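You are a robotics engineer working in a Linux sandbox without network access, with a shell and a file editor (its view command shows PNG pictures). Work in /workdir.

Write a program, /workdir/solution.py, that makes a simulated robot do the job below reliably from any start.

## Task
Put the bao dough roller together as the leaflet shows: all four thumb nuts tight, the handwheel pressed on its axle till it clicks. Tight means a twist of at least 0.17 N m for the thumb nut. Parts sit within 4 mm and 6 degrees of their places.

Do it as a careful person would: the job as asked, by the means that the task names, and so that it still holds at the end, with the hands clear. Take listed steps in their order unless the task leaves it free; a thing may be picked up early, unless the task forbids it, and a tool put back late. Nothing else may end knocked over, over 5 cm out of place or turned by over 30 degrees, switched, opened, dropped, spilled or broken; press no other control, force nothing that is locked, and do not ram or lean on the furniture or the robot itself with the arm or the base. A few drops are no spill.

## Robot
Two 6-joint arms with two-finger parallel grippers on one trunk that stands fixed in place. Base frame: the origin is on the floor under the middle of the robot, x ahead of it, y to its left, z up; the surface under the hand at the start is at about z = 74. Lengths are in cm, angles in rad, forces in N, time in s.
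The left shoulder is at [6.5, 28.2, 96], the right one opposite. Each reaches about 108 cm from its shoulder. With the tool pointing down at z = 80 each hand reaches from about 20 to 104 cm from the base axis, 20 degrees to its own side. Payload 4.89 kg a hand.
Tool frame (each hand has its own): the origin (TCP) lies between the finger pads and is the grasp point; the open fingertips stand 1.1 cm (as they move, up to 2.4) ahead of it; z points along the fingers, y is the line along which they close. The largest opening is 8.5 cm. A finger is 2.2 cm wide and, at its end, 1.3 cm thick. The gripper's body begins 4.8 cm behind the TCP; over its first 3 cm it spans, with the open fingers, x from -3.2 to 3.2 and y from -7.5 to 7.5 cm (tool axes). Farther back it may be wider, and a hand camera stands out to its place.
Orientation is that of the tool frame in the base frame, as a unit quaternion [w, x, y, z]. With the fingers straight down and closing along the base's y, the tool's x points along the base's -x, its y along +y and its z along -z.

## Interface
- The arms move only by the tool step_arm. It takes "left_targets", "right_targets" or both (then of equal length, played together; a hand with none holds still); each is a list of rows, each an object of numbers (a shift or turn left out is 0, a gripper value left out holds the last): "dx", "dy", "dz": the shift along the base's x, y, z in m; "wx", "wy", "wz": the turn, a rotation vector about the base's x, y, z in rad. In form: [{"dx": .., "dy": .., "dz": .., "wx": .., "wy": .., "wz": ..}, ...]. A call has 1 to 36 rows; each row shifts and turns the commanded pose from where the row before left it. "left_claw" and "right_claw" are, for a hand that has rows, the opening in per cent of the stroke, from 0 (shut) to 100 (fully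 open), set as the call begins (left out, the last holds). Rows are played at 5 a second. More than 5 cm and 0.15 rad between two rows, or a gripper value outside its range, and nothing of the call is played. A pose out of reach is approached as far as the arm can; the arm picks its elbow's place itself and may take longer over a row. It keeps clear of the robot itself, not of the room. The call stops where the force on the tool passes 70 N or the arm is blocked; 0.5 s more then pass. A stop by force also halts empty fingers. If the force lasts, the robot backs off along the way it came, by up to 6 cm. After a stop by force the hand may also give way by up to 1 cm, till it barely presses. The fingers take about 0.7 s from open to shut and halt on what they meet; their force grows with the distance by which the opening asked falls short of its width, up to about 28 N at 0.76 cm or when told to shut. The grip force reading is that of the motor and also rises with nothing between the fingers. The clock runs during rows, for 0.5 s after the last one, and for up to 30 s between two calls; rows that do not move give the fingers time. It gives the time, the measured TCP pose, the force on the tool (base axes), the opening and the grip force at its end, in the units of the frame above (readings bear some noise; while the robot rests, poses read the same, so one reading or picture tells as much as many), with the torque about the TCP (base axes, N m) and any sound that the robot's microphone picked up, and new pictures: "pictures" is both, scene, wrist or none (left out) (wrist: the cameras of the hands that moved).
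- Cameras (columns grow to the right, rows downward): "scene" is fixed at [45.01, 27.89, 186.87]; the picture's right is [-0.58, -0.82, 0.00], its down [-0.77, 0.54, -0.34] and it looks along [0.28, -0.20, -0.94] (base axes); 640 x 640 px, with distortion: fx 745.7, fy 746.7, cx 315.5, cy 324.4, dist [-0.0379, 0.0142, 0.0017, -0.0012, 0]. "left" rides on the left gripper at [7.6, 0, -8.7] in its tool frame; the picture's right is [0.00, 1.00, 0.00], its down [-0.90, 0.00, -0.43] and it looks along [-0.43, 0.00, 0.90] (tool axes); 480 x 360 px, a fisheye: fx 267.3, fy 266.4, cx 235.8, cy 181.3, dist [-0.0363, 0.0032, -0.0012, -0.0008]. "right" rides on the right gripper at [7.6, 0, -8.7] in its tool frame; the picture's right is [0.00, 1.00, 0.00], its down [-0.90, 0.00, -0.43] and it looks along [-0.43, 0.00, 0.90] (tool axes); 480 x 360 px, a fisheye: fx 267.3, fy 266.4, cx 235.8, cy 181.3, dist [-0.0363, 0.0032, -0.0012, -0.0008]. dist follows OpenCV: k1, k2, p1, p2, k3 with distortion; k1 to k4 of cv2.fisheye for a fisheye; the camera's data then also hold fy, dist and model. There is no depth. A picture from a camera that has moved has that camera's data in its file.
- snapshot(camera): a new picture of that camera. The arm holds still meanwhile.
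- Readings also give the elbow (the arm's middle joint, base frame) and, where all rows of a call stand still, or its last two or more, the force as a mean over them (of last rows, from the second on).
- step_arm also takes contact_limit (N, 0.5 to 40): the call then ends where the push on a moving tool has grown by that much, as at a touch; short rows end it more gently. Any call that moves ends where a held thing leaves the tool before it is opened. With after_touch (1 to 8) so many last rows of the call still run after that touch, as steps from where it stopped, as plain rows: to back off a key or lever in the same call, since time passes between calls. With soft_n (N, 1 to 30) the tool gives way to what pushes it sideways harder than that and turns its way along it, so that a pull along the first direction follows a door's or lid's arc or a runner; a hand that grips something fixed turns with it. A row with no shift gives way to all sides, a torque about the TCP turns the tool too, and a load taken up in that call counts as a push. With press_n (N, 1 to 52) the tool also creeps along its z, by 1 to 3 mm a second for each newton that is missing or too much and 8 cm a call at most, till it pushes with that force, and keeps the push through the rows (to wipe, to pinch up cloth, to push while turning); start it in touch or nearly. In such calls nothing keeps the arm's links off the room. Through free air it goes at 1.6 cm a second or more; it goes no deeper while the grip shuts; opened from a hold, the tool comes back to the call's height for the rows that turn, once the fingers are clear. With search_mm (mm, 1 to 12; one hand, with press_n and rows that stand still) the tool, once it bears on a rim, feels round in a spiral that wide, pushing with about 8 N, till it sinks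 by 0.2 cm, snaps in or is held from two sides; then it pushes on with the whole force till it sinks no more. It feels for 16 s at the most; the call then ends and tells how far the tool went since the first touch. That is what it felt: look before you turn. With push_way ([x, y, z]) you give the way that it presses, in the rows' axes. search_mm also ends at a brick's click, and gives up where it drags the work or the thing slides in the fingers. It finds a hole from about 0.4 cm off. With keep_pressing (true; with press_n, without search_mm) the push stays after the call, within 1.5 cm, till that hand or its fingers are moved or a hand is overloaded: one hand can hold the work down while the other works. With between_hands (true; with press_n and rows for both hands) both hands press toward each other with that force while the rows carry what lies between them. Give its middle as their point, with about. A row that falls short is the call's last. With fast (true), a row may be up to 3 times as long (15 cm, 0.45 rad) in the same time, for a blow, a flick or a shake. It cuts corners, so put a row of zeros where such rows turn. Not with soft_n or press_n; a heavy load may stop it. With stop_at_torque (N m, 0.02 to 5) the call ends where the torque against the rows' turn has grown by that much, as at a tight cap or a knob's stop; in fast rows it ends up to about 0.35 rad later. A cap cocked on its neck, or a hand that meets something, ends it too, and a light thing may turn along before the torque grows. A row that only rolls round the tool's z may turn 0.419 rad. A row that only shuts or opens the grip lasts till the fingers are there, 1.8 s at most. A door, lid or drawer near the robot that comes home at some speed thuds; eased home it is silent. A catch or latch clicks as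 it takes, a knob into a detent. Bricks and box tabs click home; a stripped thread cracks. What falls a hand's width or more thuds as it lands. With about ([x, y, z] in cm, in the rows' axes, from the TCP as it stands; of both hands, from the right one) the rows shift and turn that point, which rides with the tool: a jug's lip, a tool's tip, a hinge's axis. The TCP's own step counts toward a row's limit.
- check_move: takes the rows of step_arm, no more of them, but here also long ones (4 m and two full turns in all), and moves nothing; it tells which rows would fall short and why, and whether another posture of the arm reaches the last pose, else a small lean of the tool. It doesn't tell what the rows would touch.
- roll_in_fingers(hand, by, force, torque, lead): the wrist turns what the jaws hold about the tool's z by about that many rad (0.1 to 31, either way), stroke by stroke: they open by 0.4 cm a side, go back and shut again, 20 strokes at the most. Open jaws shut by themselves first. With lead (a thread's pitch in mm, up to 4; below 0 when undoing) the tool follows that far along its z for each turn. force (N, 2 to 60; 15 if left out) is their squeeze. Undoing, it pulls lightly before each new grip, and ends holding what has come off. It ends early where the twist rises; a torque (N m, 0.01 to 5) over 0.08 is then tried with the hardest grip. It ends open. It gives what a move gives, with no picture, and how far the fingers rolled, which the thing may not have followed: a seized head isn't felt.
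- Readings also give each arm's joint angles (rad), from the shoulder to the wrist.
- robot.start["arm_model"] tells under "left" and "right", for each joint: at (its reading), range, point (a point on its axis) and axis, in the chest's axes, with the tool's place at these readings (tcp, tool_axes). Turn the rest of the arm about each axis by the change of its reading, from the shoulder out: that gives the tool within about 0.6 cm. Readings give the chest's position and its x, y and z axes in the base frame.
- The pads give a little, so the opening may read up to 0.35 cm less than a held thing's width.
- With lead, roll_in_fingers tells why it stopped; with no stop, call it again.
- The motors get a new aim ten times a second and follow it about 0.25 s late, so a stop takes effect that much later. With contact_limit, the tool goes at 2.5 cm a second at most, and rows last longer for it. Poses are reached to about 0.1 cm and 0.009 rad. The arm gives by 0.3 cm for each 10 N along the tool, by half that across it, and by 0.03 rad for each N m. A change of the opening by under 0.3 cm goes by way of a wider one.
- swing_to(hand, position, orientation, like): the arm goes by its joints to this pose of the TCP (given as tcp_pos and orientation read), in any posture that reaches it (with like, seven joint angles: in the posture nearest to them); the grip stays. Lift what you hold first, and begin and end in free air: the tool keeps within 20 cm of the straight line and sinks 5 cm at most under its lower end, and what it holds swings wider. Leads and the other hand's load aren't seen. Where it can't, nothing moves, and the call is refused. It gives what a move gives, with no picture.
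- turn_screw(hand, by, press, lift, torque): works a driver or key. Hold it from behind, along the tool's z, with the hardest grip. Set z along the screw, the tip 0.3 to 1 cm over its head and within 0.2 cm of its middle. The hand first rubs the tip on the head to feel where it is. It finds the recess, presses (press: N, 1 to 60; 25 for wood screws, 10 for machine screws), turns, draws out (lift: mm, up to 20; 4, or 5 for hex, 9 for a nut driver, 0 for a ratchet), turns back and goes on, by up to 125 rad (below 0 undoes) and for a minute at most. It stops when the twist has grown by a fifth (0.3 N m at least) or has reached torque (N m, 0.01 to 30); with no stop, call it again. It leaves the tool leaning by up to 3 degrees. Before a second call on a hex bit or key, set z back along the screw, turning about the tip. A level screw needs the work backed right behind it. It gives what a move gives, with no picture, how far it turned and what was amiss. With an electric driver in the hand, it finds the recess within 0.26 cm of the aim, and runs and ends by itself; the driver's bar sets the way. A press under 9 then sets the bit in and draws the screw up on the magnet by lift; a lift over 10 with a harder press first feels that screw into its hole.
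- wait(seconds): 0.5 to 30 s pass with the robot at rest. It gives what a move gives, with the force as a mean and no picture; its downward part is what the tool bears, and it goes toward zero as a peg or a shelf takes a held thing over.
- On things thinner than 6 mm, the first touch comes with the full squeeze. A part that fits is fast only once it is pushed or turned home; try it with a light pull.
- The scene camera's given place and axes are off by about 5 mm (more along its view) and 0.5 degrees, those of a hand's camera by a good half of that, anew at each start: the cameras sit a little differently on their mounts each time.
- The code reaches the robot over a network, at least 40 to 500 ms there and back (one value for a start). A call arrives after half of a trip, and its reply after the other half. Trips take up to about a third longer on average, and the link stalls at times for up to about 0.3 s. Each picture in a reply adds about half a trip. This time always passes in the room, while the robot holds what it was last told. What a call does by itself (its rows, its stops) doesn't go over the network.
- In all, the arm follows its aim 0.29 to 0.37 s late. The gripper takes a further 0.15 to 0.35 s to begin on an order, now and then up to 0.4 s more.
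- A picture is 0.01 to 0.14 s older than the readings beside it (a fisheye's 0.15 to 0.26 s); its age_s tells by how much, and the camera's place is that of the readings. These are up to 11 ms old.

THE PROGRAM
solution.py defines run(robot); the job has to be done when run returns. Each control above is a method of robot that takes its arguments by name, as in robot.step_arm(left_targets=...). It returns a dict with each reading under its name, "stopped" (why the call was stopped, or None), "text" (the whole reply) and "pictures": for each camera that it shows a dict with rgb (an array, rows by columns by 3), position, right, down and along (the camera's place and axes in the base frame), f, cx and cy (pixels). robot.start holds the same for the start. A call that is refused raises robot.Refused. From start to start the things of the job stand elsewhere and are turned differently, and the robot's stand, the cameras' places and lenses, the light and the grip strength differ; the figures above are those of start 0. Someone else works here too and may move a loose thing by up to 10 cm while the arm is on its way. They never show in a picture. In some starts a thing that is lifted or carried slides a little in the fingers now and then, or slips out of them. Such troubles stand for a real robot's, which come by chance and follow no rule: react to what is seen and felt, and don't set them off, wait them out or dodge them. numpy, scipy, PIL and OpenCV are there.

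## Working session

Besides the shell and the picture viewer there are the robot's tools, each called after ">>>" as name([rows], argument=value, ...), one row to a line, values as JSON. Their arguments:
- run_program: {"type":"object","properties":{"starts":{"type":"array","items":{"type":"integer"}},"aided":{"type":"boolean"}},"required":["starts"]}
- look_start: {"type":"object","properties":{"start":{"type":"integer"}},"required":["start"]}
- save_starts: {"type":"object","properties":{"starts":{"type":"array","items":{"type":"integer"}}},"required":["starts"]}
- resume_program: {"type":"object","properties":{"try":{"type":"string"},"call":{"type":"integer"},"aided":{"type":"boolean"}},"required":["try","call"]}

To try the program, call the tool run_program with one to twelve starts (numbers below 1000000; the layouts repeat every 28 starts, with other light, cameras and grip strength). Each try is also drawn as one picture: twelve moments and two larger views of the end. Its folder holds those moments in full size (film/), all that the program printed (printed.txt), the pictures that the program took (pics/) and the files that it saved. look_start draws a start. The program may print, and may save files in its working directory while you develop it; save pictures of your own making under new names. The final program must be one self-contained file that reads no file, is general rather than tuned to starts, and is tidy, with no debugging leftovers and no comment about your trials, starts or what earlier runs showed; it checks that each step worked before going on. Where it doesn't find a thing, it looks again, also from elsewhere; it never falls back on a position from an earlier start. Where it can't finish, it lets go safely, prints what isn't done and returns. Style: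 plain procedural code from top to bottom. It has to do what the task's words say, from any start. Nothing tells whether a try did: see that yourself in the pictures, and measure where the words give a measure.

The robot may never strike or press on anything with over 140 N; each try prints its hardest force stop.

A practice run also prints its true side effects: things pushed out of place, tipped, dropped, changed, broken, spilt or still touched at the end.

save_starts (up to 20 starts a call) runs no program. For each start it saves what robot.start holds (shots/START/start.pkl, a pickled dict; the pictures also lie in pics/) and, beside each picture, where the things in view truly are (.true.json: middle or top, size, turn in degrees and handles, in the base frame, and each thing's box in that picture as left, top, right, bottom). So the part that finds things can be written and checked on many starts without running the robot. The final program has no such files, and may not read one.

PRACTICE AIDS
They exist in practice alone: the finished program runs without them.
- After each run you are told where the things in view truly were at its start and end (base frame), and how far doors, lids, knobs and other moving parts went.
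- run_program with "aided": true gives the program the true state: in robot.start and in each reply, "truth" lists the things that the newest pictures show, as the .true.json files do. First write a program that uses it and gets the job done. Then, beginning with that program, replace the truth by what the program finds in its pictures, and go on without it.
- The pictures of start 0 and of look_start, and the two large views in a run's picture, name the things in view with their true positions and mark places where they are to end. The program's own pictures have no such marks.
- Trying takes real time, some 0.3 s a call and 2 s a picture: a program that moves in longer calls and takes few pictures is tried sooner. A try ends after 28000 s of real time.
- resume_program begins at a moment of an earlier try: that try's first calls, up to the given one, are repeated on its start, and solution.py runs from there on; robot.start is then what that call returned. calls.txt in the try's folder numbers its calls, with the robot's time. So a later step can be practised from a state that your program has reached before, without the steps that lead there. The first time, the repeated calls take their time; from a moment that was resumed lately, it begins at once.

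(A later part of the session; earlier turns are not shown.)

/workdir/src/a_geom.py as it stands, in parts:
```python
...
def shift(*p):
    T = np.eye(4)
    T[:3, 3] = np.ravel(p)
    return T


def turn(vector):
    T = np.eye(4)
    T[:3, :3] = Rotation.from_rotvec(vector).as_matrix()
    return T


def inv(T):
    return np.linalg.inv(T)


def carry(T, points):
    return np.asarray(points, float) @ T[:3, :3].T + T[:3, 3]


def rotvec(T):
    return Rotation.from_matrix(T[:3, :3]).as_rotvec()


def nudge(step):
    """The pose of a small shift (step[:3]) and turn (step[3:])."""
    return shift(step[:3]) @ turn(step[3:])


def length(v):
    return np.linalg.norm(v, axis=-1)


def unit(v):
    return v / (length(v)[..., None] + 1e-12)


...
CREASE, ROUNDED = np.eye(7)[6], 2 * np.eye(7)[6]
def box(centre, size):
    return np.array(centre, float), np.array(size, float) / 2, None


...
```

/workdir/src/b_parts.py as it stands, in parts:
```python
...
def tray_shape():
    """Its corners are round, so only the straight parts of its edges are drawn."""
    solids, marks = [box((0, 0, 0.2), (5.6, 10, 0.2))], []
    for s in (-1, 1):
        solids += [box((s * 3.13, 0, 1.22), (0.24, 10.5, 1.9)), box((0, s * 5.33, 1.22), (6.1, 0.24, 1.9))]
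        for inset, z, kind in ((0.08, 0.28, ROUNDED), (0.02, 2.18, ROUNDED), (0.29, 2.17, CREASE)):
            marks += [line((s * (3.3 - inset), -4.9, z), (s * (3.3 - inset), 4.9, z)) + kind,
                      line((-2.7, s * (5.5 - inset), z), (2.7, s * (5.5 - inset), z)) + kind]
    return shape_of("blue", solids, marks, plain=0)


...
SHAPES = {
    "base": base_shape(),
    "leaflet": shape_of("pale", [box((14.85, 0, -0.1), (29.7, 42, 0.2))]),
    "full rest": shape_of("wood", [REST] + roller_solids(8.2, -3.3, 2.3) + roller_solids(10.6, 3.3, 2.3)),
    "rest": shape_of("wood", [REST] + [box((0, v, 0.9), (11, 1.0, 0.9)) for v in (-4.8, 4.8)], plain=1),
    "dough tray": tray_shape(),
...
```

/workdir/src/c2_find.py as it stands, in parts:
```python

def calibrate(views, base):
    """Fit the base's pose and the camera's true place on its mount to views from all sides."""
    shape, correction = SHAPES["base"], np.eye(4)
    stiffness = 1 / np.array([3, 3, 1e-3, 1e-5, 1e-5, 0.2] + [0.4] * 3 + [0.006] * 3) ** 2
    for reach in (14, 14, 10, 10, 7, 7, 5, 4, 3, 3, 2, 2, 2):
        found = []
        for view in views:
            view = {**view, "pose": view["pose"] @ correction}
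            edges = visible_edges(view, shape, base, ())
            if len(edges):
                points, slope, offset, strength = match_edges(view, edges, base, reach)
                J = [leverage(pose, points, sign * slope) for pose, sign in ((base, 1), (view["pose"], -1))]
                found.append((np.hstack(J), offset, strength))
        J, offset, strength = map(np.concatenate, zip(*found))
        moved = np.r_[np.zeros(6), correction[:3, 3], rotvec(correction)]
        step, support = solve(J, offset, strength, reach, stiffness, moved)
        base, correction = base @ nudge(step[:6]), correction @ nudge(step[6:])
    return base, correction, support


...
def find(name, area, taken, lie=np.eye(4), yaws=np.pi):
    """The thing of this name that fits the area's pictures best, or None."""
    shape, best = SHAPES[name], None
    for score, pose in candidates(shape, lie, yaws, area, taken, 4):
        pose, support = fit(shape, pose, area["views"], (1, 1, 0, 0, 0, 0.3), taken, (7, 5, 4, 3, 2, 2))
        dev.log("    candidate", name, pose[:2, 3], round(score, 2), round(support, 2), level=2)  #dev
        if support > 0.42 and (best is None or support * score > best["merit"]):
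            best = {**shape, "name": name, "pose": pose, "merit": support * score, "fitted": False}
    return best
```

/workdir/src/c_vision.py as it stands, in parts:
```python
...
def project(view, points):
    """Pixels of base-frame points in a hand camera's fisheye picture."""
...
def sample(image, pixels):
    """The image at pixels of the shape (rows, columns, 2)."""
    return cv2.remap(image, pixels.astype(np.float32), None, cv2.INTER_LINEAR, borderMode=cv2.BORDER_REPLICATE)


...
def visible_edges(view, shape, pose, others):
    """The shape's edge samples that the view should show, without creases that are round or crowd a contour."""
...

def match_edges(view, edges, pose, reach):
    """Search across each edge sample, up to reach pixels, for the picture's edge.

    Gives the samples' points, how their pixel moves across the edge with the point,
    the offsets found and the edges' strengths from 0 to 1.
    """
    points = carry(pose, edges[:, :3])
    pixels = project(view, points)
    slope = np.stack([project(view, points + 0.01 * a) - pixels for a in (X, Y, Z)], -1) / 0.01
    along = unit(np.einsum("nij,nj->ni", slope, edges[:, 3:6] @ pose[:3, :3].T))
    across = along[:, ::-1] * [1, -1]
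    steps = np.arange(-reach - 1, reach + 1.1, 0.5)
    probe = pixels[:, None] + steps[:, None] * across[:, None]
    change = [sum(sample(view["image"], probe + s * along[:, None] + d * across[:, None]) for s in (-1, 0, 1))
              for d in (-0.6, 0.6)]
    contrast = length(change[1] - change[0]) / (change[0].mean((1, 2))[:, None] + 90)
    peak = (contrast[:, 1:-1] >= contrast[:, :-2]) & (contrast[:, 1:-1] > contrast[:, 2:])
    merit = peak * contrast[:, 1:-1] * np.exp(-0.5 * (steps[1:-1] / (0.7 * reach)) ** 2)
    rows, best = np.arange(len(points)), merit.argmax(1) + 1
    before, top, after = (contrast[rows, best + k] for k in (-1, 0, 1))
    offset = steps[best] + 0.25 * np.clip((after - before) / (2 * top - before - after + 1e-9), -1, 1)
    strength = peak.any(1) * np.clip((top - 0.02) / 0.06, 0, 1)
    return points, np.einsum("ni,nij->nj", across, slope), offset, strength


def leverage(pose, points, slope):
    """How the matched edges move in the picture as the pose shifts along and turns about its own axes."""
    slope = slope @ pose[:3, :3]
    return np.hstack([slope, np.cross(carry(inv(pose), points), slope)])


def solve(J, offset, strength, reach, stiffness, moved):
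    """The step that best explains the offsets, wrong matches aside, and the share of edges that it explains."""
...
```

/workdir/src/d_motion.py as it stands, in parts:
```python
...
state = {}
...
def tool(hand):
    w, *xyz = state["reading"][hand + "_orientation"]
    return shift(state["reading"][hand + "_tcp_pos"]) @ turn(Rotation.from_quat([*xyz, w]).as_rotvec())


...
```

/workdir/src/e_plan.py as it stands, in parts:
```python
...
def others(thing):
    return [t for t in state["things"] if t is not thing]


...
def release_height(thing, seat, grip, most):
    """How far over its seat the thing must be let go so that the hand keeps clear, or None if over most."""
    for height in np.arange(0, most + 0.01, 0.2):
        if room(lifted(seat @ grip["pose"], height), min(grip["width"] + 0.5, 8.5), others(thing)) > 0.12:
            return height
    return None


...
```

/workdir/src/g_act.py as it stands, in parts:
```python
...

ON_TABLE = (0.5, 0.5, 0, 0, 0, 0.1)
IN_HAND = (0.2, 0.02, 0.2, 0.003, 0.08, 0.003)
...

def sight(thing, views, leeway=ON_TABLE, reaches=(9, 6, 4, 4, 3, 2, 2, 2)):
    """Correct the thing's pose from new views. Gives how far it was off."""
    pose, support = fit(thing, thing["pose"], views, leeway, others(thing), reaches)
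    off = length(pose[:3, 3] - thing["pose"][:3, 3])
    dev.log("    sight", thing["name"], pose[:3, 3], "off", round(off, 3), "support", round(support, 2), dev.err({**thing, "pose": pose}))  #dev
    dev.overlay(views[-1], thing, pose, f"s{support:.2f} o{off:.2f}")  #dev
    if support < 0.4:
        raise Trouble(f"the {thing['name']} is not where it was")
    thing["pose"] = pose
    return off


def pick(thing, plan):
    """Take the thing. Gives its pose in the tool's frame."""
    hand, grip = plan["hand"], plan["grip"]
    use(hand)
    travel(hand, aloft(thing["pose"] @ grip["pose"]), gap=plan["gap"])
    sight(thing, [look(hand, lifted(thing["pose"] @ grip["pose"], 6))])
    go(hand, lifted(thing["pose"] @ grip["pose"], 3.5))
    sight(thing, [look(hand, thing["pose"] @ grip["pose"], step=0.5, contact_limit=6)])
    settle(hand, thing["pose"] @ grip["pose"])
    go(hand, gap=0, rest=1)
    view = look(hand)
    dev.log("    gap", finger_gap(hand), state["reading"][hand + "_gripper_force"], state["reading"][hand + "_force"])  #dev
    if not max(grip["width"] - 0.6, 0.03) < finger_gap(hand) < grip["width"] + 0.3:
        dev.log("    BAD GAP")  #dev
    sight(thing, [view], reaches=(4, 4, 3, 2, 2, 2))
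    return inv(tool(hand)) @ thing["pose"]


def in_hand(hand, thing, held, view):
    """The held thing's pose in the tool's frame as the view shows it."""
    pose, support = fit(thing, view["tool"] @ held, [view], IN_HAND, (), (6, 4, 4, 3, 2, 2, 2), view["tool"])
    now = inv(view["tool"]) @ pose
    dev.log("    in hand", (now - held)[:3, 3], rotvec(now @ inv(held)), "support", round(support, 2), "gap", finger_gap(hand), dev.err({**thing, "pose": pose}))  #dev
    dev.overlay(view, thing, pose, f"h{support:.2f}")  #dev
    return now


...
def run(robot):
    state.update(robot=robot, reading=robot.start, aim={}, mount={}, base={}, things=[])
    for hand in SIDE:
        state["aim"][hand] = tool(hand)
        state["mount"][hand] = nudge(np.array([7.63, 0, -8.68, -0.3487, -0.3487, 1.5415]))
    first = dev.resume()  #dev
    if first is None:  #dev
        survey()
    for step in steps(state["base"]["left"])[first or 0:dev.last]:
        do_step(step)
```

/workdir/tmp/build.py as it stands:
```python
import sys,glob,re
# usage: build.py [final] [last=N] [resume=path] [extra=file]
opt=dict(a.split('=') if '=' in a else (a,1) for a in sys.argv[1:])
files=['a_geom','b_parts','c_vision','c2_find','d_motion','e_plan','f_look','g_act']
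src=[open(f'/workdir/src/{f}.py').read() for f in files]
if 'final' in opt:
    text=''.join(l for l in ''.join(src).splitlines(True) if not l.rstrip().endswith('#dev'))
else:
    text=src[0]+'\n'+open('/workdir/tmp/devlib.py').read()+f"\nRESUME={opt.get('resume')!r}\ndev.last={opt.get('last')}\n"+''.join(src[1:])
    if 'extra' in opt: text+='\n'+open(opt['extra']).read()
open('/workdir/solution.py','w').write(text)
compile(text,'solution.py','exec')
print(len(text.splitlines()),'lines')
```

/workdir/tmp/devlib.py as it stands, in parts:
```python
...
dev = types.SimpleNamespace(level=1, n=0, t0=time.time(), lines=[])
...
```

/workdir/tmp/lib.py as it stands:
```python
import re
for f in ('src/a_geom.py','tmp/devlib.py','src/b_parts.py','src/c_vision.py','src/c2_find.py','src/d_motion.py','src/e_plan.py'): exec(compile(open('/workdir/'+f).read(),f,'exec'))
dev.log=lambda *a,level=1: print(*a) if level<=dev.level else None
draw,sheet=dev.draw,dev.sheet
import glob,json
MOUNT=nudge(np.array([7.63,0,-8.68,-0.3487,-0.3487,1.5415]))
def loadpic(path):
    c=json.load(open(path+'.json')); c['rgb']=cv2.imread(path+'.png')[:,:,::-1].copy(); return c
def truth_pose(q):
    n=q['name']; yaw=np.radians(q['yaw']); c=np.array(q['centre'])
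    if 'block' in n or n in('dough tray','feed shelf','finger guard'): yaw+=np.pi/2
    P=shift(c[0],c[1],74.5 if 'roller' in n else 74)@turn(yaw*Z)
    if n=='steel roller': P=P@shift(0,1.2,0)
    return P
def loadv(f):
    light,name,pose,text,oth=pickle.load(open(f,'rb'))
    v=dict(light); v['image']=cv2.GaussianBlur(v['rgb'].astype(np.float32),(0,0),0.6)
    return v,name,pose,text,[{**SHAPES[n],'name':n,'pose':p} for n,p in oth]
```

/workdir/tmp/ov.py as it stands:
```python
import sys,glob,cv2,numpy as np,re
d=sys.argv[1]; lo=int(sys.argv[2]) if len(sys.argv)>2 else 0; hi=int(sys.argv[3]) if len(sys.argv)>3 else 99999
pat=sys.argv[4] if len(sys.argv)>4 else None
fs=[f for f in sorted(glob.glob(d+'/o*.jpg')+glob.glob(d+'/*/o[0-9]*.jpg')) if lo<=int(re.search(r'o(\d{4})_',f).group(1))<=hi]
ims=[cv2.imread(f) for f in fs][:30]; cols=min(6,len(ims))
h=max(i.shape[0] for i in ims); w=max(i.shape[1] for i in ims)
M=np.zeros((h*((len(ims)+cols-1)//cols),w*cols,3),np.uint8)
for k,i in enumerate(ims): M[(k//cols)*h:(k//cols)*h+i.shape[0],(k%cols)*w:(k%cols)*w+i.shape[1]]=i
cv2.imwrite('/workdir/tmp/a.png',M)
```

View /workdir/tmp/b.png

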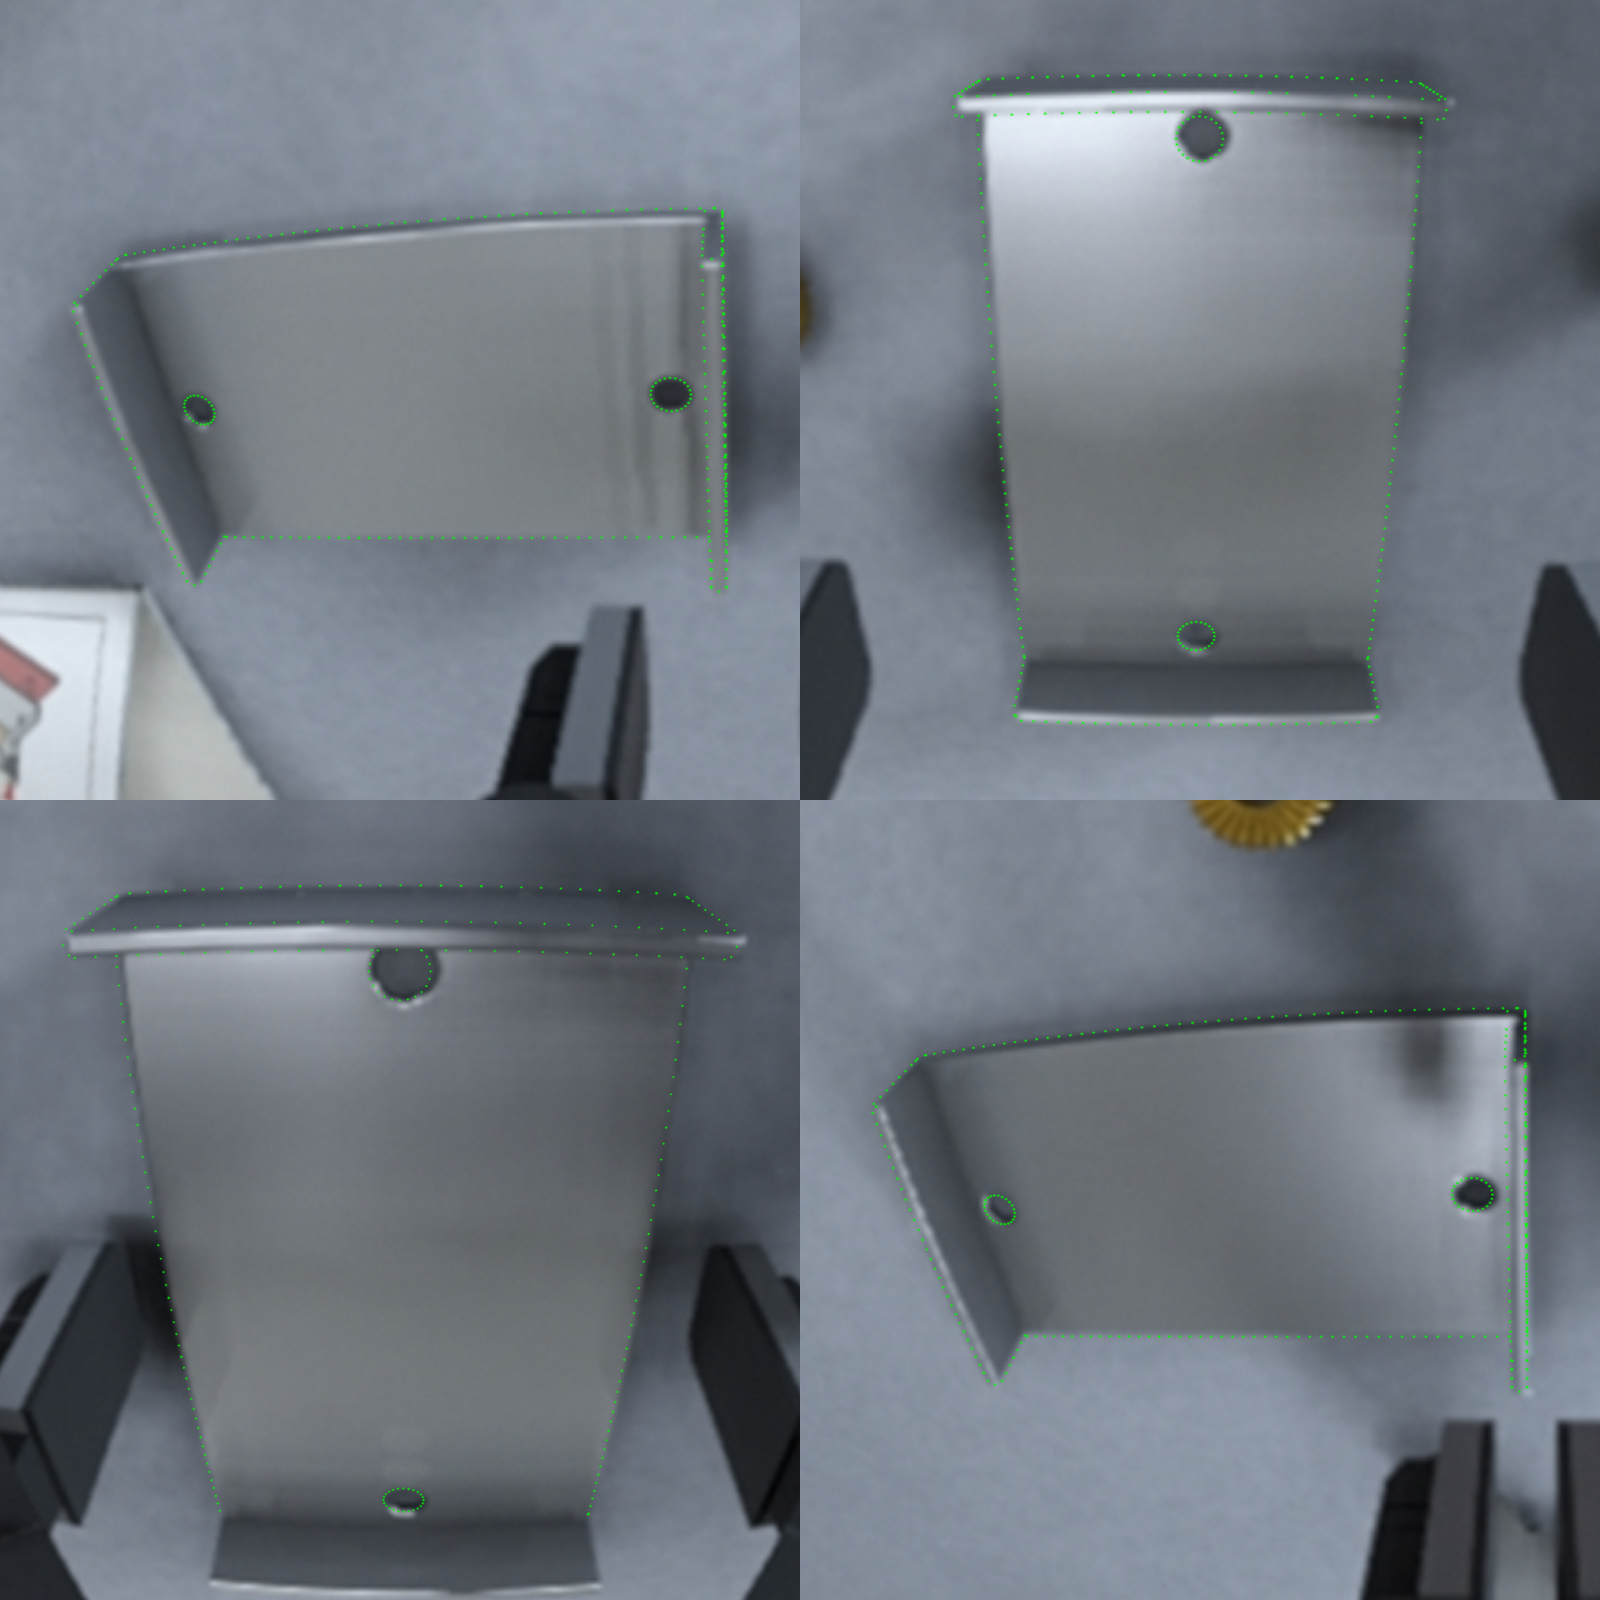

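```bash
cd /workdir; python3 - <<'EOF'
p='src/c_vision.py'; s=open(p).read()
i=s.index('def match_edges'); j=s.index('def leverage')
s=s[:i]+'''def edge_profiles(view, edges, pose, reach):
    """Look across each edge sample, up to reach pixels, for the picture's edges.

    Gives the samples' points, how their pixel moves across the edge with the point,
    and for each half pixel across the contrast of an edge that lies there, and its exact offset.
    """
    points = carry(pose, edges[:, :3])
    pixels = project(view, points)
    slope = np.stack([project(view, points + 0.01 * a) - pixels for a in (X, Y, Z)], -1) / 0.01
    along = unit(np.einsum("nij,nj->ni", slope, edges[:, 3:6] @ pose[:3, :3].T))
    across = along[:, ::-1] * [1, -1]
    steps = np.arange(-reach - 0.5, reach + 0.6, 0.5)
    probe = pixels[:, None] + steps[:, None] * across[:, None]
    change = [sum(sample(view["image"], probe + s * along[:, None] + d * across[:, None]) for s in (-1, 0, 1))
              for d in (-0.6, 0.6)]
    contrast = length(change[1] - change[0]) / (change[0].mean((1, 2))[:, None] + 90)
    before, top, after = contrast[:, :-2], contrast[:, 1:-1], contrast[:, 2:]
    offsets = steps[1:-1] + 0.25 * np.clip((after - before) / (2 * top - before - after + 1e-9), -1, 1)
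    return points, np.einsum("ni,nij->nj", across, slope), top * ((top >= before) & (top > after)), offsets


def strength_of(contrast):
    return np.clip((contrast - 0.02) / 0.06, 0, 1)


def match_edges(view, edges, pose, reach):
    """As edge_profiles, but with only the likeliest edge of each sample: its offset and its strength from 0 to 1."""
    points, slope, contrast, offsets = edge_profiles(view, edges, pose, reach)
    best = np.arange(len(points)), (contrast * np.exp(-(offsets / reach) ** 2)).argmax(1)
    return points, slope, offsets[best], strength_of(contrast[best])


'''+s[j:]
i=s.index('def fit'); j=s.index('def calibrate')
s=s[:i]+'''def scan(J, contrast, leeway):
    """Of many steps within the leeway, the one that puts most edge samples on edges."""
    merit = strength_of(contrast) + np.minimum(contrast, 0.3)
    middle, rows = merit.shape[1] // 2, np.arange(len(J))
    merit = np.max([np.roll(merit, k, 1) * np.exp(-(k / 3) ** 2) for k in range(-4, 5)], 0)
    merit[:, [0, -1]] = 0
    draws = np.random.default_rng(0).normal(size=(3, 1500, 6))
    best = np.zeros((1, 6))
    for draw, spread in zip(draws, (1, 0.25, 0.1)):
        tried = np.vstack([best, best[np.arange(len(draw)) % len(best)] + spread * draw])
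        cells = np.clip(2 * (tried * leeway) @ J.T + middle + 0.5, 0, 2 * middle).astype(int)
        best = tried[np.argsort(0.01 * length(tried) ** 2 - merit[rows, cells].mean(1))[:30]]
    return best[0] * leeway


def fit(shape, pose, views, leeway, others=(), axes=None):
    """Move the pose till the shape's edges lie on those of the pictures.

    leeway: how far it may move along and about each of the axes (a frame; level and at its origin if left out).
    Gives the pose and the share of its edges that were found.
    """
    start = shift(pose[:3, 3]) if axes is None else axes
    frame, own, leeway = start, inv(start) @ pose, np.array(leeway) + 1e-5
    for k, reach in enumerate((30, 4, 3, 2, 2, 2)):
        pose = frame @ own
        if k < 2:
            edges = [visible_edges(view, shape, pose, others) for view in views]
        if sum(len(e) for e in edges) < 12:
            return pose, 0.0
        if k == 0:
            every = sum(len(e) for e in edges) // 500 + 1
            found = [edge_profiles(view, e[::every], pose, reach) for view, e in zip(views, edges) if len(e)]
            points, slope, contrast, _ = map(np.concatenate, zip(*found))
            step = scan(leverage(frame, points, slope), contrast, leeway)
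        else:
            found = [match_edges(view, e, pose, reach) for view, e in zip(views, edges) if len(e)]
            points, slope, offset, strength = map(np.concatenate, zip(*found))
            moved = inv(start) @ frame
            step, support = solve(leverage(frame, points, slope), offset, strength, reach, leeway ** -2,
                                  np.r_[moved[:3, 3], rotvec(moved)])
        frame = frame @ nudge(step)
    return frame @ own, support


'''+s[j:]
open(p,'w').write(s)
p='src/c2_find.py'; s=open(p).read()
s=s.replace('''(1, 1, 0, 0, 0, 0.3), taken, (7, 5, 4, 3, 2, 2))''','''(0.4, 0.4, 0, 0, 0, 0.08), taken)''')
open(p,'w').write(s)
p='src/g_act.py'; s=open(p).read()
s=s.replace(''', reaches=(9, 6, 4, 4, 3, 2, 2, 2)):''','):').replace('others(thing), reaches)','others(thing))').replace(', reaches=(4, 4, 3, 2, 2, 2))',')').replace('(6, 4, 4, 3, 2, 2, 2), ','')
s=s.replace('ON_TABLE = (0.5, 0.5, 0, 0, 0, 0.1)','ON_TABLE = (0.3, 0.3, 0, 0, 0, 0.04)')
open(p,'w').write(s)
p='src/d_motion.py'; s=open(p).read()
s=s.replace('''            state["aim"][hand] = tool(hand)
''','''            dev.log("    STOP", miss[:3, 3], " | ".join(l for l in reading["text"].splitlines() if not l.startswith(("chest", "left" if hand == "right" else "right", "truth")))[:900])  #dev
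            state["aim"][hand] = tool(hand)
''')
open(p,'w').write(s)
EOF
cat > tmp/t4.py <<'EOF'
exec(open('tmp/lib.py').read())
for f in sorted(glob.glob('runs/015_start7/v*.pkl')):
    v,name,pose,text,oth=loadv(f)
    if text[0]=='h': continue
    t=time.time(); out=[]
    for d in ((0,0,0),(.3,0,0),(-.3,.2,.05),(0,-.4,-.05)):
        P=shift(d[0],d[1],0)@pose@turn(d[2]*Z); P[2,3]=74.8 if abs(P[2,3]-74.8)<.3 else 74
        p,sup=fit(SHAPES[name],P,[v],(0.3,0.3,0,0,0,0.04),oth); out.append(f'{p[:2,3].round(2)} {sup:.2f}')
    print(f[-13:],name,*out,round(time.time()-t,2))
EOF
python3 tmp/t4.py
python3 tmp/build.py last=11 resume=/workdir/runs/015_start7/state01_c42.pkl
```

```text
v0019_000.pkl dough tray [97.37 13.69] 0.62 [97.38 13.69] 0.61 [97.23 13.72] 0.54 [97.3  13.33] 0.38 0.29
v0021_001.pkl dough tray [97.34 13.69] 0.50 [97.35 13.69] 0.50 [97.28 13.7 ] 0.48 [97.29 13.4 ] 0.37 0.32
v0028_002.pkl dough tray [97.34 13.68] 0.44 [97.56 13.64] 0.43 [97.33 13.87] 0.34 [97.36 13.25] 0.38 0.27
v0042_004.pkl dough tray [86.93  2.06] 0.70 [87.18  2.05] 0.60 [86.77  2.05] 0.57 [86.93  2.05] 0.70 0.31
v0044_005.pkl feed shelf [99.58 33.6 ] 0.71 [99.76 33.6 ] 0.57 [99.58 33.6 ] 0.71 [99.76 33.26] 0.41 0.38
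v0046_006.pkl feed shelf [99.54 33.6 ] 0.61 [99.82 33.61] 0.56 [99.34 33.72] 0.33 [99.56 33.27] 0.34 0.35
v0051_007.pkl feed shelf [99.56 33.66] 0.52 [99.83 33.66] 0.51 [99.56 33.66] 0.52 [99.55 33.29] 0.34 0.35
v0066_009.pkl feed shelf [89.67 26.1 ] 0.58 [89.86 26.1 ] 0.58 [89.36 26.1 ] 0.39 [89.67 25.91] 0.73 0.41
v0068_010.pkl feed shelf [89.42 25.96] 0.41 [89.69 26.02] 0.63 [89.42 25.97] 0.40 [89.54 25.8 ] 0.29 0.39
v0070_011.pkl feed shelf [89.48 26.01] 0.41 [89.71 25.99] 0.69 [89.33 25.98] 0.35 [89.53 25.73] 0.22 0.38
1002 linesTraceback (most recent call last):
  File "<stdin>", line 36, in <module>
ValueError: substring not found
```

>>> resume_program(try="015_start7", call=42, aided=true)

```text
start 7: the program crashed; ended at 196 s after 33 calls; force stops 0; side effects: dr shelf is still touched; picture: runs/016_start7/film.png
truly, at the start (base frame, cm): brass block middle [76.1, 31.4, 75.3], turned 74.0 degrees; brass block middle [77.7, 19.9, 75.3], turned -112.0 degrees; white block middle [62.6, 2.0, 76.0], turned 6.0 degrees; white block middle [84.4, 36.6, 76.0], turned -144.0 degrees; black block middle [65.5, 24.8, 75.2], turned 10.0 degrees; black block middle [95.4, -5.6, 75.2], turned 136.0 degrees; wooden roller middle [66.4, -15.0, 76.3], turned -17.0 degrees; steel roller middle [72.4, -18.1, 76.3], turned -17.0 degrees; finger guard middle [83.7, -35.3, 75.0], turned -79.0 degrees; feed shelf middle [99.6, 33.6, 75.0], turned 92.0 degrees; dough tray middle [97.3, 13.7, 75.1], turned 170.0 degrees; thumb nut middle [88.0, -14.2, 74.7], turned -107.0 degrees; thumb nut middle [87.5, 17.9, 74.7], turned -12.0 degrees; thumb nut middle [84.7, -19.9, 74.7], turned -143.0 degrees; thumb nut middle [81.3, -12.3, 74.7], turned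 -23.0 degrees; handwheel middle [96.5, -29.8, 76.1], turned 32.0 degrees
truly, at the end (base frame, cm): brass block middle [76.1, 31.4, 75.3], turned 74.0 degrees; brass block middle [77.7, 19.9, 75.3], turned -112.0 degrees; white block middle [62.6, 2.0, 76.0], turned 6.0 degrees; white block middle [84.4, 36.6, 76.0], turned -144.0 degrees; black block middle [65.5, 24.8, 75.2], turned 10.0 degrees; black block middle [95.4, -5.6, 75.2], turned 136.0 degrees; wooden roller middle [66.4, -15.0, 76.3], turned -17.0 degrees; steel roller middle [72.4, -18.1, 76.3], turned -17.0 degrees; finger guard middle [83.7, -35.3, 75.0], turned -79.0 degrees; feed shelf middle [89.5, 25.1, 75.0], turned 180.0 degrees; dough tray middle [86.9, 2.1, 75.9], turned 89.0 degrees; thumb nut middle [88.0, -14.2, 74.7], turned -107.0 degrees; thumb nut middle [87.5, 17.9, 74.7], turned -12.0 degrees; thumb nut middle [84.7, -19.9, 74.7], turned -143.0 degrees; thumb nut middle [81.3, -12.3, 74.7], turned -23.0 degrees; handwheel middle [96.5, -29.8, 76.1], turned 32.0 degrees
Traceback (most recent call last):
  File "solution.py", line 1002, in run
    do_step(step)
    ~~~~~~~^^^^^^
  File "solution.py", line 989, in do_step
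    put(thing, plan, pick(thing, plan))
                     ~~~~^^^^^^^^^^^^^
  File "solution.py", line 937, in pick
    go(hand, gap=0, rest=1)
    ~~^^^^^^^^^^^^^^^^^^^^^
  File "solution.py", line 834, in go
    raise Trouble(f"the {hand} hand was stopped: {stopped}")
<run_path>.Trouble: the left hand was stopped: out of reach
```

```bash
cd /workdir/runs/016_start7; grep -v candidate log.txt | cut -c1-950 | tr -s ' ' | tail -n +10; python3 /workdir/tmp/ov.py . 60
```

```text
[ 168.3 c63] down [-0.076 -0.061 0.886] [-0.7, 0.4, -0.7] None
[ 169.5 c64] down [-0.036 0.109 0.446] [0.2, -0.5, -0.2] None
[ 171.3 c65] down [-0.016 0.069 -0.114] [-0.1, 0.1, -2.4] None
[ 176.3 c68] sight feed shelf [89.446 26.074 73.66 ] off 0.35 support 0.71 err [-0.05 0.29 -0.34] tilt 0
[ 176.3 c68] plan direct left tilt 0 width 7.2 gap 8.5 drop 0.0 seat [72.398 2.029 78.6 ]
[ 183.6 c70] sight feed shelf [89.483 25.787 74. ] off 0.234 support 0.62 err [-0.02 -0.01 -0. ] tilt 0
[ 188.1 c72] sight feed shelf [89.488 25.799 74. ] off 0.013 support 0.64 err [-0.01 -0. -0. ] tilt 0
[ 192.1 c74] settled 1 [0.032 0.021 0.01 ] [-0.002 0.002 0.003]
```

```bash
cd /workdir; python3 - <<'EOF'
p='src/c_vision.py'; s=open(p).read()
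i=s.index('def match_edges'); j=s.index('def leverage')
s=s[:i]+'''def edge_profiles(view, edges, pose, reach):
    """Look across each edge sample, up to reach pixels, for the picture's edges.

    Gives the samples' points, how their pixel moves across the edge with the point,
    and for each half pixel across the contrast of an edge that lies there, and its exact offset.
    """
    points = carry(pose, edges[:, :3])
    pixels = project(view, points)
    slope = np.stack([project(view, points + 0.01 * a) - pixels for a in (X, Y, Z)], -1) / 0.01
    along = unit(np.einsum("nij,nj->ni", slope, edges[:, 3:6] @ pose[:3, :3].T))
    across = along[:, ::-1] * [1, -1]
    steps = np.arange(-reach - 0.5, reach + 0.6, 0.5)
    probe = pixels[:, None] + steps[:, None] * across[:, None]
    change = [sum(sample(view["image"], probe + s * along[:, None] + d * across[:, None]) for s in (-1, 0, 1))
              for d in (-0.6, 0.6)]
    contrast = length(change[1] - change[0]) / (change[0].mean((1, 2))[:, None] + 90)
    before, top, after = contrast[:, :-2], contrast[:, 1:-1], contrast[:, 2:]
    offsets = steps[1:-1] + 0.25 * np.clip((after - before) / (2 * top - before - after + 1e-9), -1, 1)
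    return points, np.einsum("ni,nij->nj", across, slope), top * ((top >= before) & (top > after)), offsets


def strength_of(contrast):
    return np.clip((contrast - 0.02) / 0.06, 0, 1)


def match_edges(view, edges, pose, reach):
    """As edge_profiles, but with only the likeliest edge of each sample: its offset and its strength from 0 to 1."""
    points, slope, contrast, offsets = edge_profiles(view, edges, pose, reach)
    best = np.arange(len(points)), (contrast * np.exp(-(offsets / reach) ** 2)).argmax(1)
    return points, slope, offsets[best], strength_of(contrast[best])


'''+s[j:]
i=s.index('def fit')
j=s.index('def calibrate') if 'def calibrate' in s else len(s)
print('calibrate' in s)
s=s[:i]+'''def scan(J, contrast, leeway):
    """Of many steps within the leeway, the one that puts most edge samples on edges."""
    merit = strength_of(contrast) + np.minimum(contrast, 0.3)
    middle, rows = merit.shape[1] // 2, np.arange(len(J))
    merit = np.max([np.roll(merit, k, 1) * np.exp(-(k / 3) ** 2) for k in range(-4, 5)], 0)
    merit[:, [0, -1]] = 0
    draws = np.random.default_rng(0).normal(size=(3, 1500, 6))
    best = np.zeros((1, 6))
    for draw, spread in zip(draws, (1, 0.25, 0.1)):
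        tried = np.vstack([best, best[np.arange(len(draw)) % len(best)] + spread * draw])
        cells = np.clip(2 * (tried * leeway) @ J.T + middle + 0.5, 0, 2 * middle).astype(int)
        best = tried[np.argsort(0.01 * length(tried * (leeway > 1e-4)) ** 2 - merit[rows, cells].mean(1))[:30]]
    return best[0] * leeway


def fit(shape, pose, views, leeway, others=(), axes=None):
    """Move the pose till the shape's edges lie on those of the pictures.

    leeway: how far it may move along and about each of the axes (a frame; level and at its origin if left out).
    Gives the pose and the share of its edges that were found.
    """
    start = shift(pose[:3, 3]) if axes is None else axes
    frame, own, leeway = start, inv(start) @ pose, np.array(leeway) + 1e-5
    for k, reach in enumerate((30, 4, 3, 2, 2, 2)):
        pose = frame @ own
        if k < 2:
            edges = [visible_edges(view, shape, pose, others) for view in views]
        if sum(len(e) for e in edges) < 12:
            return pose, 0.0
        if k == 0:
            every = sum(len(e) for e in edges) // 500 + 1
            found = [edge_profiles(view, e[::every], pose, reach) for view, e in zip(views, edges) if len(e)]
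            points, slope, contrast, _ = map(np.concatenate, zip(*found))
            step = scan(leverage(frame, points, slope), contrast, leeway)
        else:
            found = [match_edges(view, e, pose, reach) for view, e in zip(views, edges) if len(e)]
            points, slope, offset, strength = map(np.concatenate, zip(*found))
            moved = inv(start) @ frame
            step, support = solve(leverage(frame, points, slope), offset, strength, reach, leeway ** -2,
                                  np.r_[moved[:3, 3], rotvec(moved)])
        frame = frame @ nudge(step)
    return frame @ own, support
'''+s[j:]
open(p,'w').write(s)
p='src/c2_find.py'; s=open(p).read()
s=s.replace('''(1, 1, 0, 0, 0, 0.3), taken, (7, 5, 4, 3, 2, 2))''','''(0.4, 0.4, 0, 0, 0, 0.08), taken)''')
open(p,'w').write(s)
p='src/g_act.py'; s=open(p).read()
s=s.replace(''', reaches=(9, 6, 4, 4, 3, 2, 2, 2)):''','):').replace('others(thing), reaches)','others(thing))').replace(', reaches=(4, 4, 3, 2, 2, 2))',')').replace('(6, 4, 4, 3, 2, 2, 2), ','')
s=s.replace('ON_TABLE = (0.5, 0.5, 0, 0, 0, 0.1)','ON_TABLE = (0.3, 0.3, 0, 0, 0, 0.04)')
open(p,'w').write(s)
p='src/d_motion.py'; s=open(p).read()
s=s.replace('''            state["aim"][hand] = tool(hand)
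''','''            dev.log("    STOP", miss[:3, 3], " | ".join(l for l in reading["text"].splitlines() if not l.startswith(("chest", "left" if hand == "right" else "right", "truth")))[:900])  #dev
            state["aim"][hand] = tool(hand)
''')
open(p,'w').write(s)
EOF
python3 tmp/t4.py
python3 tmp/build.py last=11 resume=/workdir/runs/016_start7/state01_c42.pkl
```

```text
False
v0019_000.pkl dough tray [97.08 13.75] 0.70 [97.38 13.69] 0.61 [97.08 13.75] 0.69 [97.08 13.73] 0.70 0.28
v0021_001.pkl dough tray [97.29 13.7 ] 0.48 [97.35 13.69] 0.50 [97.28 13.7 ] 0.48 [97.34 13.68] 0.49 0.31
v0028_002.pkl dough tray [97.34 13.68] 0.44 [97.35 13.67] 0.44 [97.33 13.68] 0.43 [97.35 13.67] 0.44 0.26
v0042_004.pkl dough tray [86.93  2.07] 0.70 [86.93  2.07] 0.70 [86.93  2.07] 0.70 [86.93  2.05] 0.70 0.27
v0044_005.pkl feed shelf [99.58 33.6 ] 0.72 [99.58 33.6 ] 0.72 [99.58 33.6 ] 0.72 [99.58 33.6 ] 0.72 0.51
v0046_006.pkl feed shelf [99.54 33.6 ] 0.61 [99.65 33.6 ] 0.65 [99.54 33.6 ] 0.61 [99.65 33.6 ] 0.65 0.5
v0051_007.pkl feed shelf [99.65 33.63] 0.60 [99.66 33.64] 0.60 [99.56 33.66] 0.51 [99.65 33.63] 0.60 0.36
v0066_009.pkl feed shelf [89.67 25.91] 0.74 [89.67 25.91] 0.74 [89.67 25.91] 0.75 [89.67 25.91] 0.74 0.45
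v0068_010.pkl feed shelf [89.69 26.02] 0.64 [89.69 26.02] 0.64 [89.69 26.02] 0.64 [89.69 26.02] 0.64 0.45
v0070_011.pkl feed shelf [89.71 25.99] 0.69 [89.71 25.99] 0.69 [89.71 25.99] 0.70 [89.71 25.99] 0.69 0.44
1030 lines
```

```bash
cd /workdir; python3 - <<'EOF'
p='src/b_parts.py'; s=open(p).read()
s=s.replace('''[box((s * 3.13, 0, 1.22), (0.24, 10.5, 1.9)), box((0, s * 5.33, 1.22), (6.1, 0.24, 1.9))]''','''[box((s * 3.14, 0, 1.27), (0.28, 10.5, 1.8)), box((0, s * 5.34, 1.27), (6.1, 0.28, 1.8))]''')
s=s.replace('''((0.08, 0.28, ROUNDED), (0.02, 2.18, ROUNDED), (0.29, 2.17, CREASE))''','''((0.02, 0.37, ROUNDED), (0.02, 2.17, ROUNDED), (0.3, 2.17, CREASE))''')
open(p,'w').write(s)
EOF
python3 tmp/t4.py | head -4
python3 tmp/build.py last=11 resume=/workdir/runs/016_start7/state01_c42.pkl
```

```text
v0019_000.pkl dough tray [97.3 13.7] 0.60 [97.31 13.7 ] 0.60 [97.3 13.7] 0.59 [97.31 13.69] 0.61 0.35
v0021_001.pkl dough tray [97.27 13.69] 0.50 [97.27 13.69] 0.50 [97.27 13.69] 0.50 [97.27 13.69] 0.49 0.36
v0028_002.pkl dough tray [97.29 13.68] 0.41 [97.29 13.68] 0.42 [97.29 13.68] 0.41 [97.29 13.68] 0.42 0.31
v0042_004.pkl dough tray [86.93  2.08] 0.61 [86.93  2.08] 0.61 [86.93  2.08] 0.61 [86.93  2.07] 0.61 0.3
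1030 lines
```

>>> resume_program(try="016_start7", call=68, aided=true)

```text
start 7: the program crashed; ended at 180 s after 1 calls; force stops 0; side effects: none; picture: runs/017_start7/film.png
truly, at the start (base frame, cm): brass block middle [76.1, 31.4, 75.3], turned 74.0 degrees; brass block middle [77.7, 19.9, 75.3], turned -112.0 degrees; white block middle [62.6, 2.0, 76.0], turned 6.0 degrees; white block middle [84.4, 36.6, 76.0], turned -144.0 degrees; black block middle [65.5, 24.8, 75.2], turned 10.0 degrees; black block middle [95.4, -5.6, 75.2], turned 136.0 degrees; wooden roller middle [66.4, -15.0, 76.3], turned -17.0 degrees; steel roller middle [72.4, -18.1, 76.3], turned -17.0 degrees; finger guard middle [83.7, -35.3, 75.0], turned -79.0 degrees; feed shelf middle [99.6, 33.6, 75.0], turned 92.0 degrees; dough tray middle [97.3, 13.7, 75.1], turned 170.0 degrees; thumb nut middle [88.0, -14.2, 74.7], turned -107.0 degrees; thumb nut middle [87.5, 17.9, 74.7], turned -12.0 degrees; thumb nut middle [84.7, -19.9, 74.7], turned -143.0 degrees; thumb nut middle [81.3, -12.3, 74.7], turned -23.0 degrees; handwheel middle [96.5, -29.8, 76.1], turned 32.0 degrees
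truly, at the end (base frame, cm): brass block middle [76.1, 31.4, 75.3], turned 74.0 degrees; brass block middle [77.7, 19.9, 75.3], turned -112.0 degrees; white block middle [62.6, 2.0, 76.0], turned 6.0 degrees; white block middle [84.4, 36.6, 76.0], turned -144.0 degrees; black block middle [65.5, 24.8, 75.2], turned 10.0 degrees; black block middle [95.4, -5.6, 75.2], turned 136.0 degrees; wooden roller middle [66.4, -15.0, 76.3], turned -17.0 degrees; steel roller middle [72.4, -18.1, 76.3], turned -17.0 degrees; finger guard middle [83.7, -35.3, 75.0], turned -79.0 degrees; feed shelf middle [89.5, 25.8, 75.0], turned 180.0 degrees; dough tray middle [86.9, 2.1, 75.9], turned 89.0 degrees; thumb nut middle [88.0, -14.2, 74.7], turned -107.0 degrees; thumb nut middle [87.5, 17.9, 74.7], turned -12.0 degrees; thumb nut middle [84.7, -19.9, 74.7], turned -143.0 degrees; thumb nut middle [81.3, -12.3, 74.7], turned -23.0 degrees; handwheel middle [96.5, -29.8, 76.1], turned 32.0 degrees
Traceback (most recent call last):
  File "solution.py", line 1030, in run
    do_step(step)
    ~~~~~~~^^^^^^
  File "solution.py", line 1013, in do_step
    put(thing, plan, pick(thing, plan))
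                     ~~~~^^^^^^^^^^^^^
  File "solution.py", line 960, in pick
    travel(hand, aloft(thing["pose"] @ grip["pose"]), gap=plan["gap"])
    ~~~~~~^^^^^^^^^^^^^^^^^^^^^^^^^^^^^^^^^^^^^^^^^^^^^^^^^^^^^^^^^^^^
  File "solution.py", line 867, in travel
    go(hand, aloft(state["aim"][hand]), aloft(pose), pose, **options)
    ~~^^^^^^^^^^^^^^^^^^^^^^^^^^^^^^^^^^^^^^^^^^^^^^^^^^^^^^^^^^^^^^^
  File "solution.py", line 862, in go
    raise Trouble(f"the {hand} hand was stopped: {stopped}")
<run_path>.Trouble: the left hand was stopped: out of reach
```

>>> resume_program(try="016_start7", call=42, aided=true)

```text
start 7: the program crashed; ended at 188 s after 29 calls; force stops 0; side effects: dr shelf is still touched; picture: runs/018_start7/film.png
truly, at the start (base frame, cm): brass block middle [76.1, 31.4, 75.3], turned 74.0 degrees; brass block middle [77.7, 19.9, 75.3], turned -112.0 degrees; white block middle [62.6, 2.0, 76.0], turned 6.0 degrees; white block middle [84.4, 36.6, 76.0], turned -144.0 degrees; black block middle [65.5, 24.8, 75.2], turned 10.0 degrees; black block middle [95.4, -5.6, 75.2], turned 136.0 degrees; wooden roller middle [66.4, -15.0, 76.3], turned -17.0 degrees; steel roller middle [72.4, -18.1, 76.3], turned -17.0 degrees; finger guard middle [83.7, -35.3, 75.0], turned -79.0 degrees; feed shelf middle [99.6, 33.6, 75.0], turned 92.0 degrees; dough tray middle [97.3, 13.7, 75.1], turned 170.0 degrees; thumb nut middle [88.0, -14.2, 74.7], turned -107.0 degrees; thumb nut middle [87.5, 17.9, 74.7], turned -12.0 degrees; thumb nut middle [84.7, -19.9, 74.7], turned -143.0 degrees; thumb nut middle [81.3, -12.3, 74.7], turned -23.0 degrees; handwheel middle [96.5, -29.8, 76.1], turned 32.0 degrees
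truly, at the end (base frame, cm): brass block middle [76.1, 31.4, 75.3], turned 74.0 degrees; brass block middle [77.7, 19.9, 75.3], turned -112.0 degrees; white block middle [62.6, 2.0, 76.0], turned 6.0 degrees; white block middle [84.4, 36.6, 76.0], turned -144.0 degrees; black block middle [65.5, 24.8, 75.2], turned 10.0 degrees; black block middle [95.4, -5.6, 75.2], turned 136.0 degrees; wooden roller middle [66.4, -15.0, 76.3], turned -17.0 degrees; steel roller middle [72.4, -18.1, 76.3], turned -17.0 degrees; finger guard middle [83.7, -35.3, 75.0], turned -79.0 degrees; feed shelf middle [89.5, 26.3, 75.0], turned -180.0 degrees; dough tray middle [86.9, 2.1, 75.9], turned 89.0 degrees; thumb nut middle [88.0, -14.2, 74.7], turned -107.0 degrees; thumb nut middle [87.5, 17.9, 74.7], turned -12.0 degrees; thumb nut middle [84.7, -19.9, 74.7], turned -143.0 degrees; thumb nut middle [81.3, -12.3, 74.7], turned -23.0 degrees; handwheel middle [96.5, -29.8, 76.1], turned 32.0 degrees
Traceback (most recent call last):
  File "solution.py", line 1030, in run
    do_step(step)
    ~~~~~~~^^^^^^
  File "solution.py", line 1017, in do_step
    put(thing, plan, pick(thing, plan))
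                     ~~~~^^^^^^^^^^^^^
  File "solution.py", line 965, in pick
    go(hand, gap=0, rest=1)
    ~~^^^^^^^^^^^^^^^^^^^^^
  File "solution.py", line 862, in go
    raise Trouble(f"the {hand} hand was stopped: {stopped}")
<run_path>.Trouble: the left hand was stopped: out of reach
```

```bash
cd /workdir/runs/018_start7; grep -v candidate log.txt | cut -c1-950 | tr -s ' ' | tail -n +10; python3 /workdir/tmp/ov.py . 60
```

```text
[ 164.8 c61] down [-0.008 -0.004 0.81 ] [0.2, -1.1, -0.9] None
[ 166.2 c62] STOP [-0.09 0.011 -0.152] t: 166.2 | left_tcp_pos: [83.67, 25.65, 78.05] | left_orientation: [-0.123, 0.699, -0.694, -0.124] | left_force: [0.2, -0.9, -0.4] | left_moment: [-0.06, -0.03, -0.01] | left_finger_gap: 0.27 | left_gripper_force: 27.1 | left_joint angles: [0.143, 0.991, 0.0, 1.052, 1.991, 1.918, 1.73] | left_elbow: [41.18, 36.31, 119.24] | left joints allow a turn about the tool's z of: [4.712, -1.222] | stopped in row 1 (left hand): the force on the tool changed by as much as was asked; the commanded pose now lies on the row's line, as far along as the tool got
[ 166.2 c62] down [0.048 0.006 0.583] [0.2, -0.9, -0.4] stopped in row 1 (left hand): the force on the tool changed by as much as was asked; the commanded pose now lies on the row's line, as far along as the tool got
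[ 171.4 c65] sight feed shelf [89.471 26.485 73.977] off 0.468 support 0.72 err [-0.03 -0.01 -0.02] tilt 0
[ 171.4 c65] plan direct left tilt 0 width 7.2 gap 8.5 drop 0.0 seat [72.398 2.029 78.6 ]
[ 178.6 c67] sight feed shelf [89.738 26.576 74. ] off 0.601 support 0.5 err [ 0.24 0.08 -0. ] tilt 0
[ 183.2 c69] sight feed shelf [89.522 26.536 74. ] off 0.219 support 0.69 err [ 0.02 0.04 -0. ] tilt 0
[ 185.3 c70] settled 0 [-0.002 -0.036 0.05 ] [-0.002 -0. 0.005]
[ 187.9 c71] STOP [-0.119 0.002 -1.015] t: 187.9 | left_tcp_pos: [89.64, 26.52, 76.66] | left_orientation: [0.002, -0.003, 1.0, -0.002] | left_force: [-2.4, 0.7, 15.6] | left_mean force: [-1.13, 0.41, 11.32] | left_moment: [0.02, 0.08, 0.0] | left_finger_gap: 0.0 | left_gripper_force: 22.4 | left_joint angles: [0.023, 1.089, 0.0, 0.871, 1.963, 1.567, 0.03] | left_elbow: [43.72, 40.18, 115.42] | left joints allow a turn about the tool's z of: [2.967, -2.967]
```

```bash
cd /workdir/runs/018_start7; grep -v candidate log.txt | cut -c1-150 | tr -s ' ' | head -n 10; python3 /workdir/tmp/ov.py . 0
```

```text
[ 120.4 c42] STEP feed shelf [99.582 33.614 74. ]
[ 120.4 c42] plan halfway left tilt 15 width 0.3 gap 2.1 drop 0 seat [89.511 26.02 74. ]
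[ 128.8 c44] sight feed shelf [99.531 33.596 74. ] off 0.054 support 0.72 err [-0.07 -0. 0. ] tilt 0
[ 133.2 c46] sight feed shelf [99.539 33.619 74. ] off 0.024 support 0.62 err [-0.06 0.02 0. ] tilt 0
[ 142.7 c51] settled 4 [-0.029 0.019 -0.056] [-0.002 -0.003 -0.003]
[ 145.6 c53] gap 0.3 27.1 [0.8, 0.0, 0.3]
[ 145.6 c53] sight feed shelf [99.619 33.659 74. ] off 0.09 support 0.59 err [0.02 0.06 0. ] tilt 0
[ 155.0 c56] in hand [ 0.616 -0.002 0.216] [-0. 0.085 0.001] support 0.32 gap 0.35 err [ 0.05 -0.38 0.59] tilt 2
[ 162.4 c60] settled 3 [-0.02 0.042 0.033] [0.001 0.004 0. ]
[ 164.8 c61] down [-0.008 -0.004 0.81 ] [0.2, -1.1, -0.9] None
```

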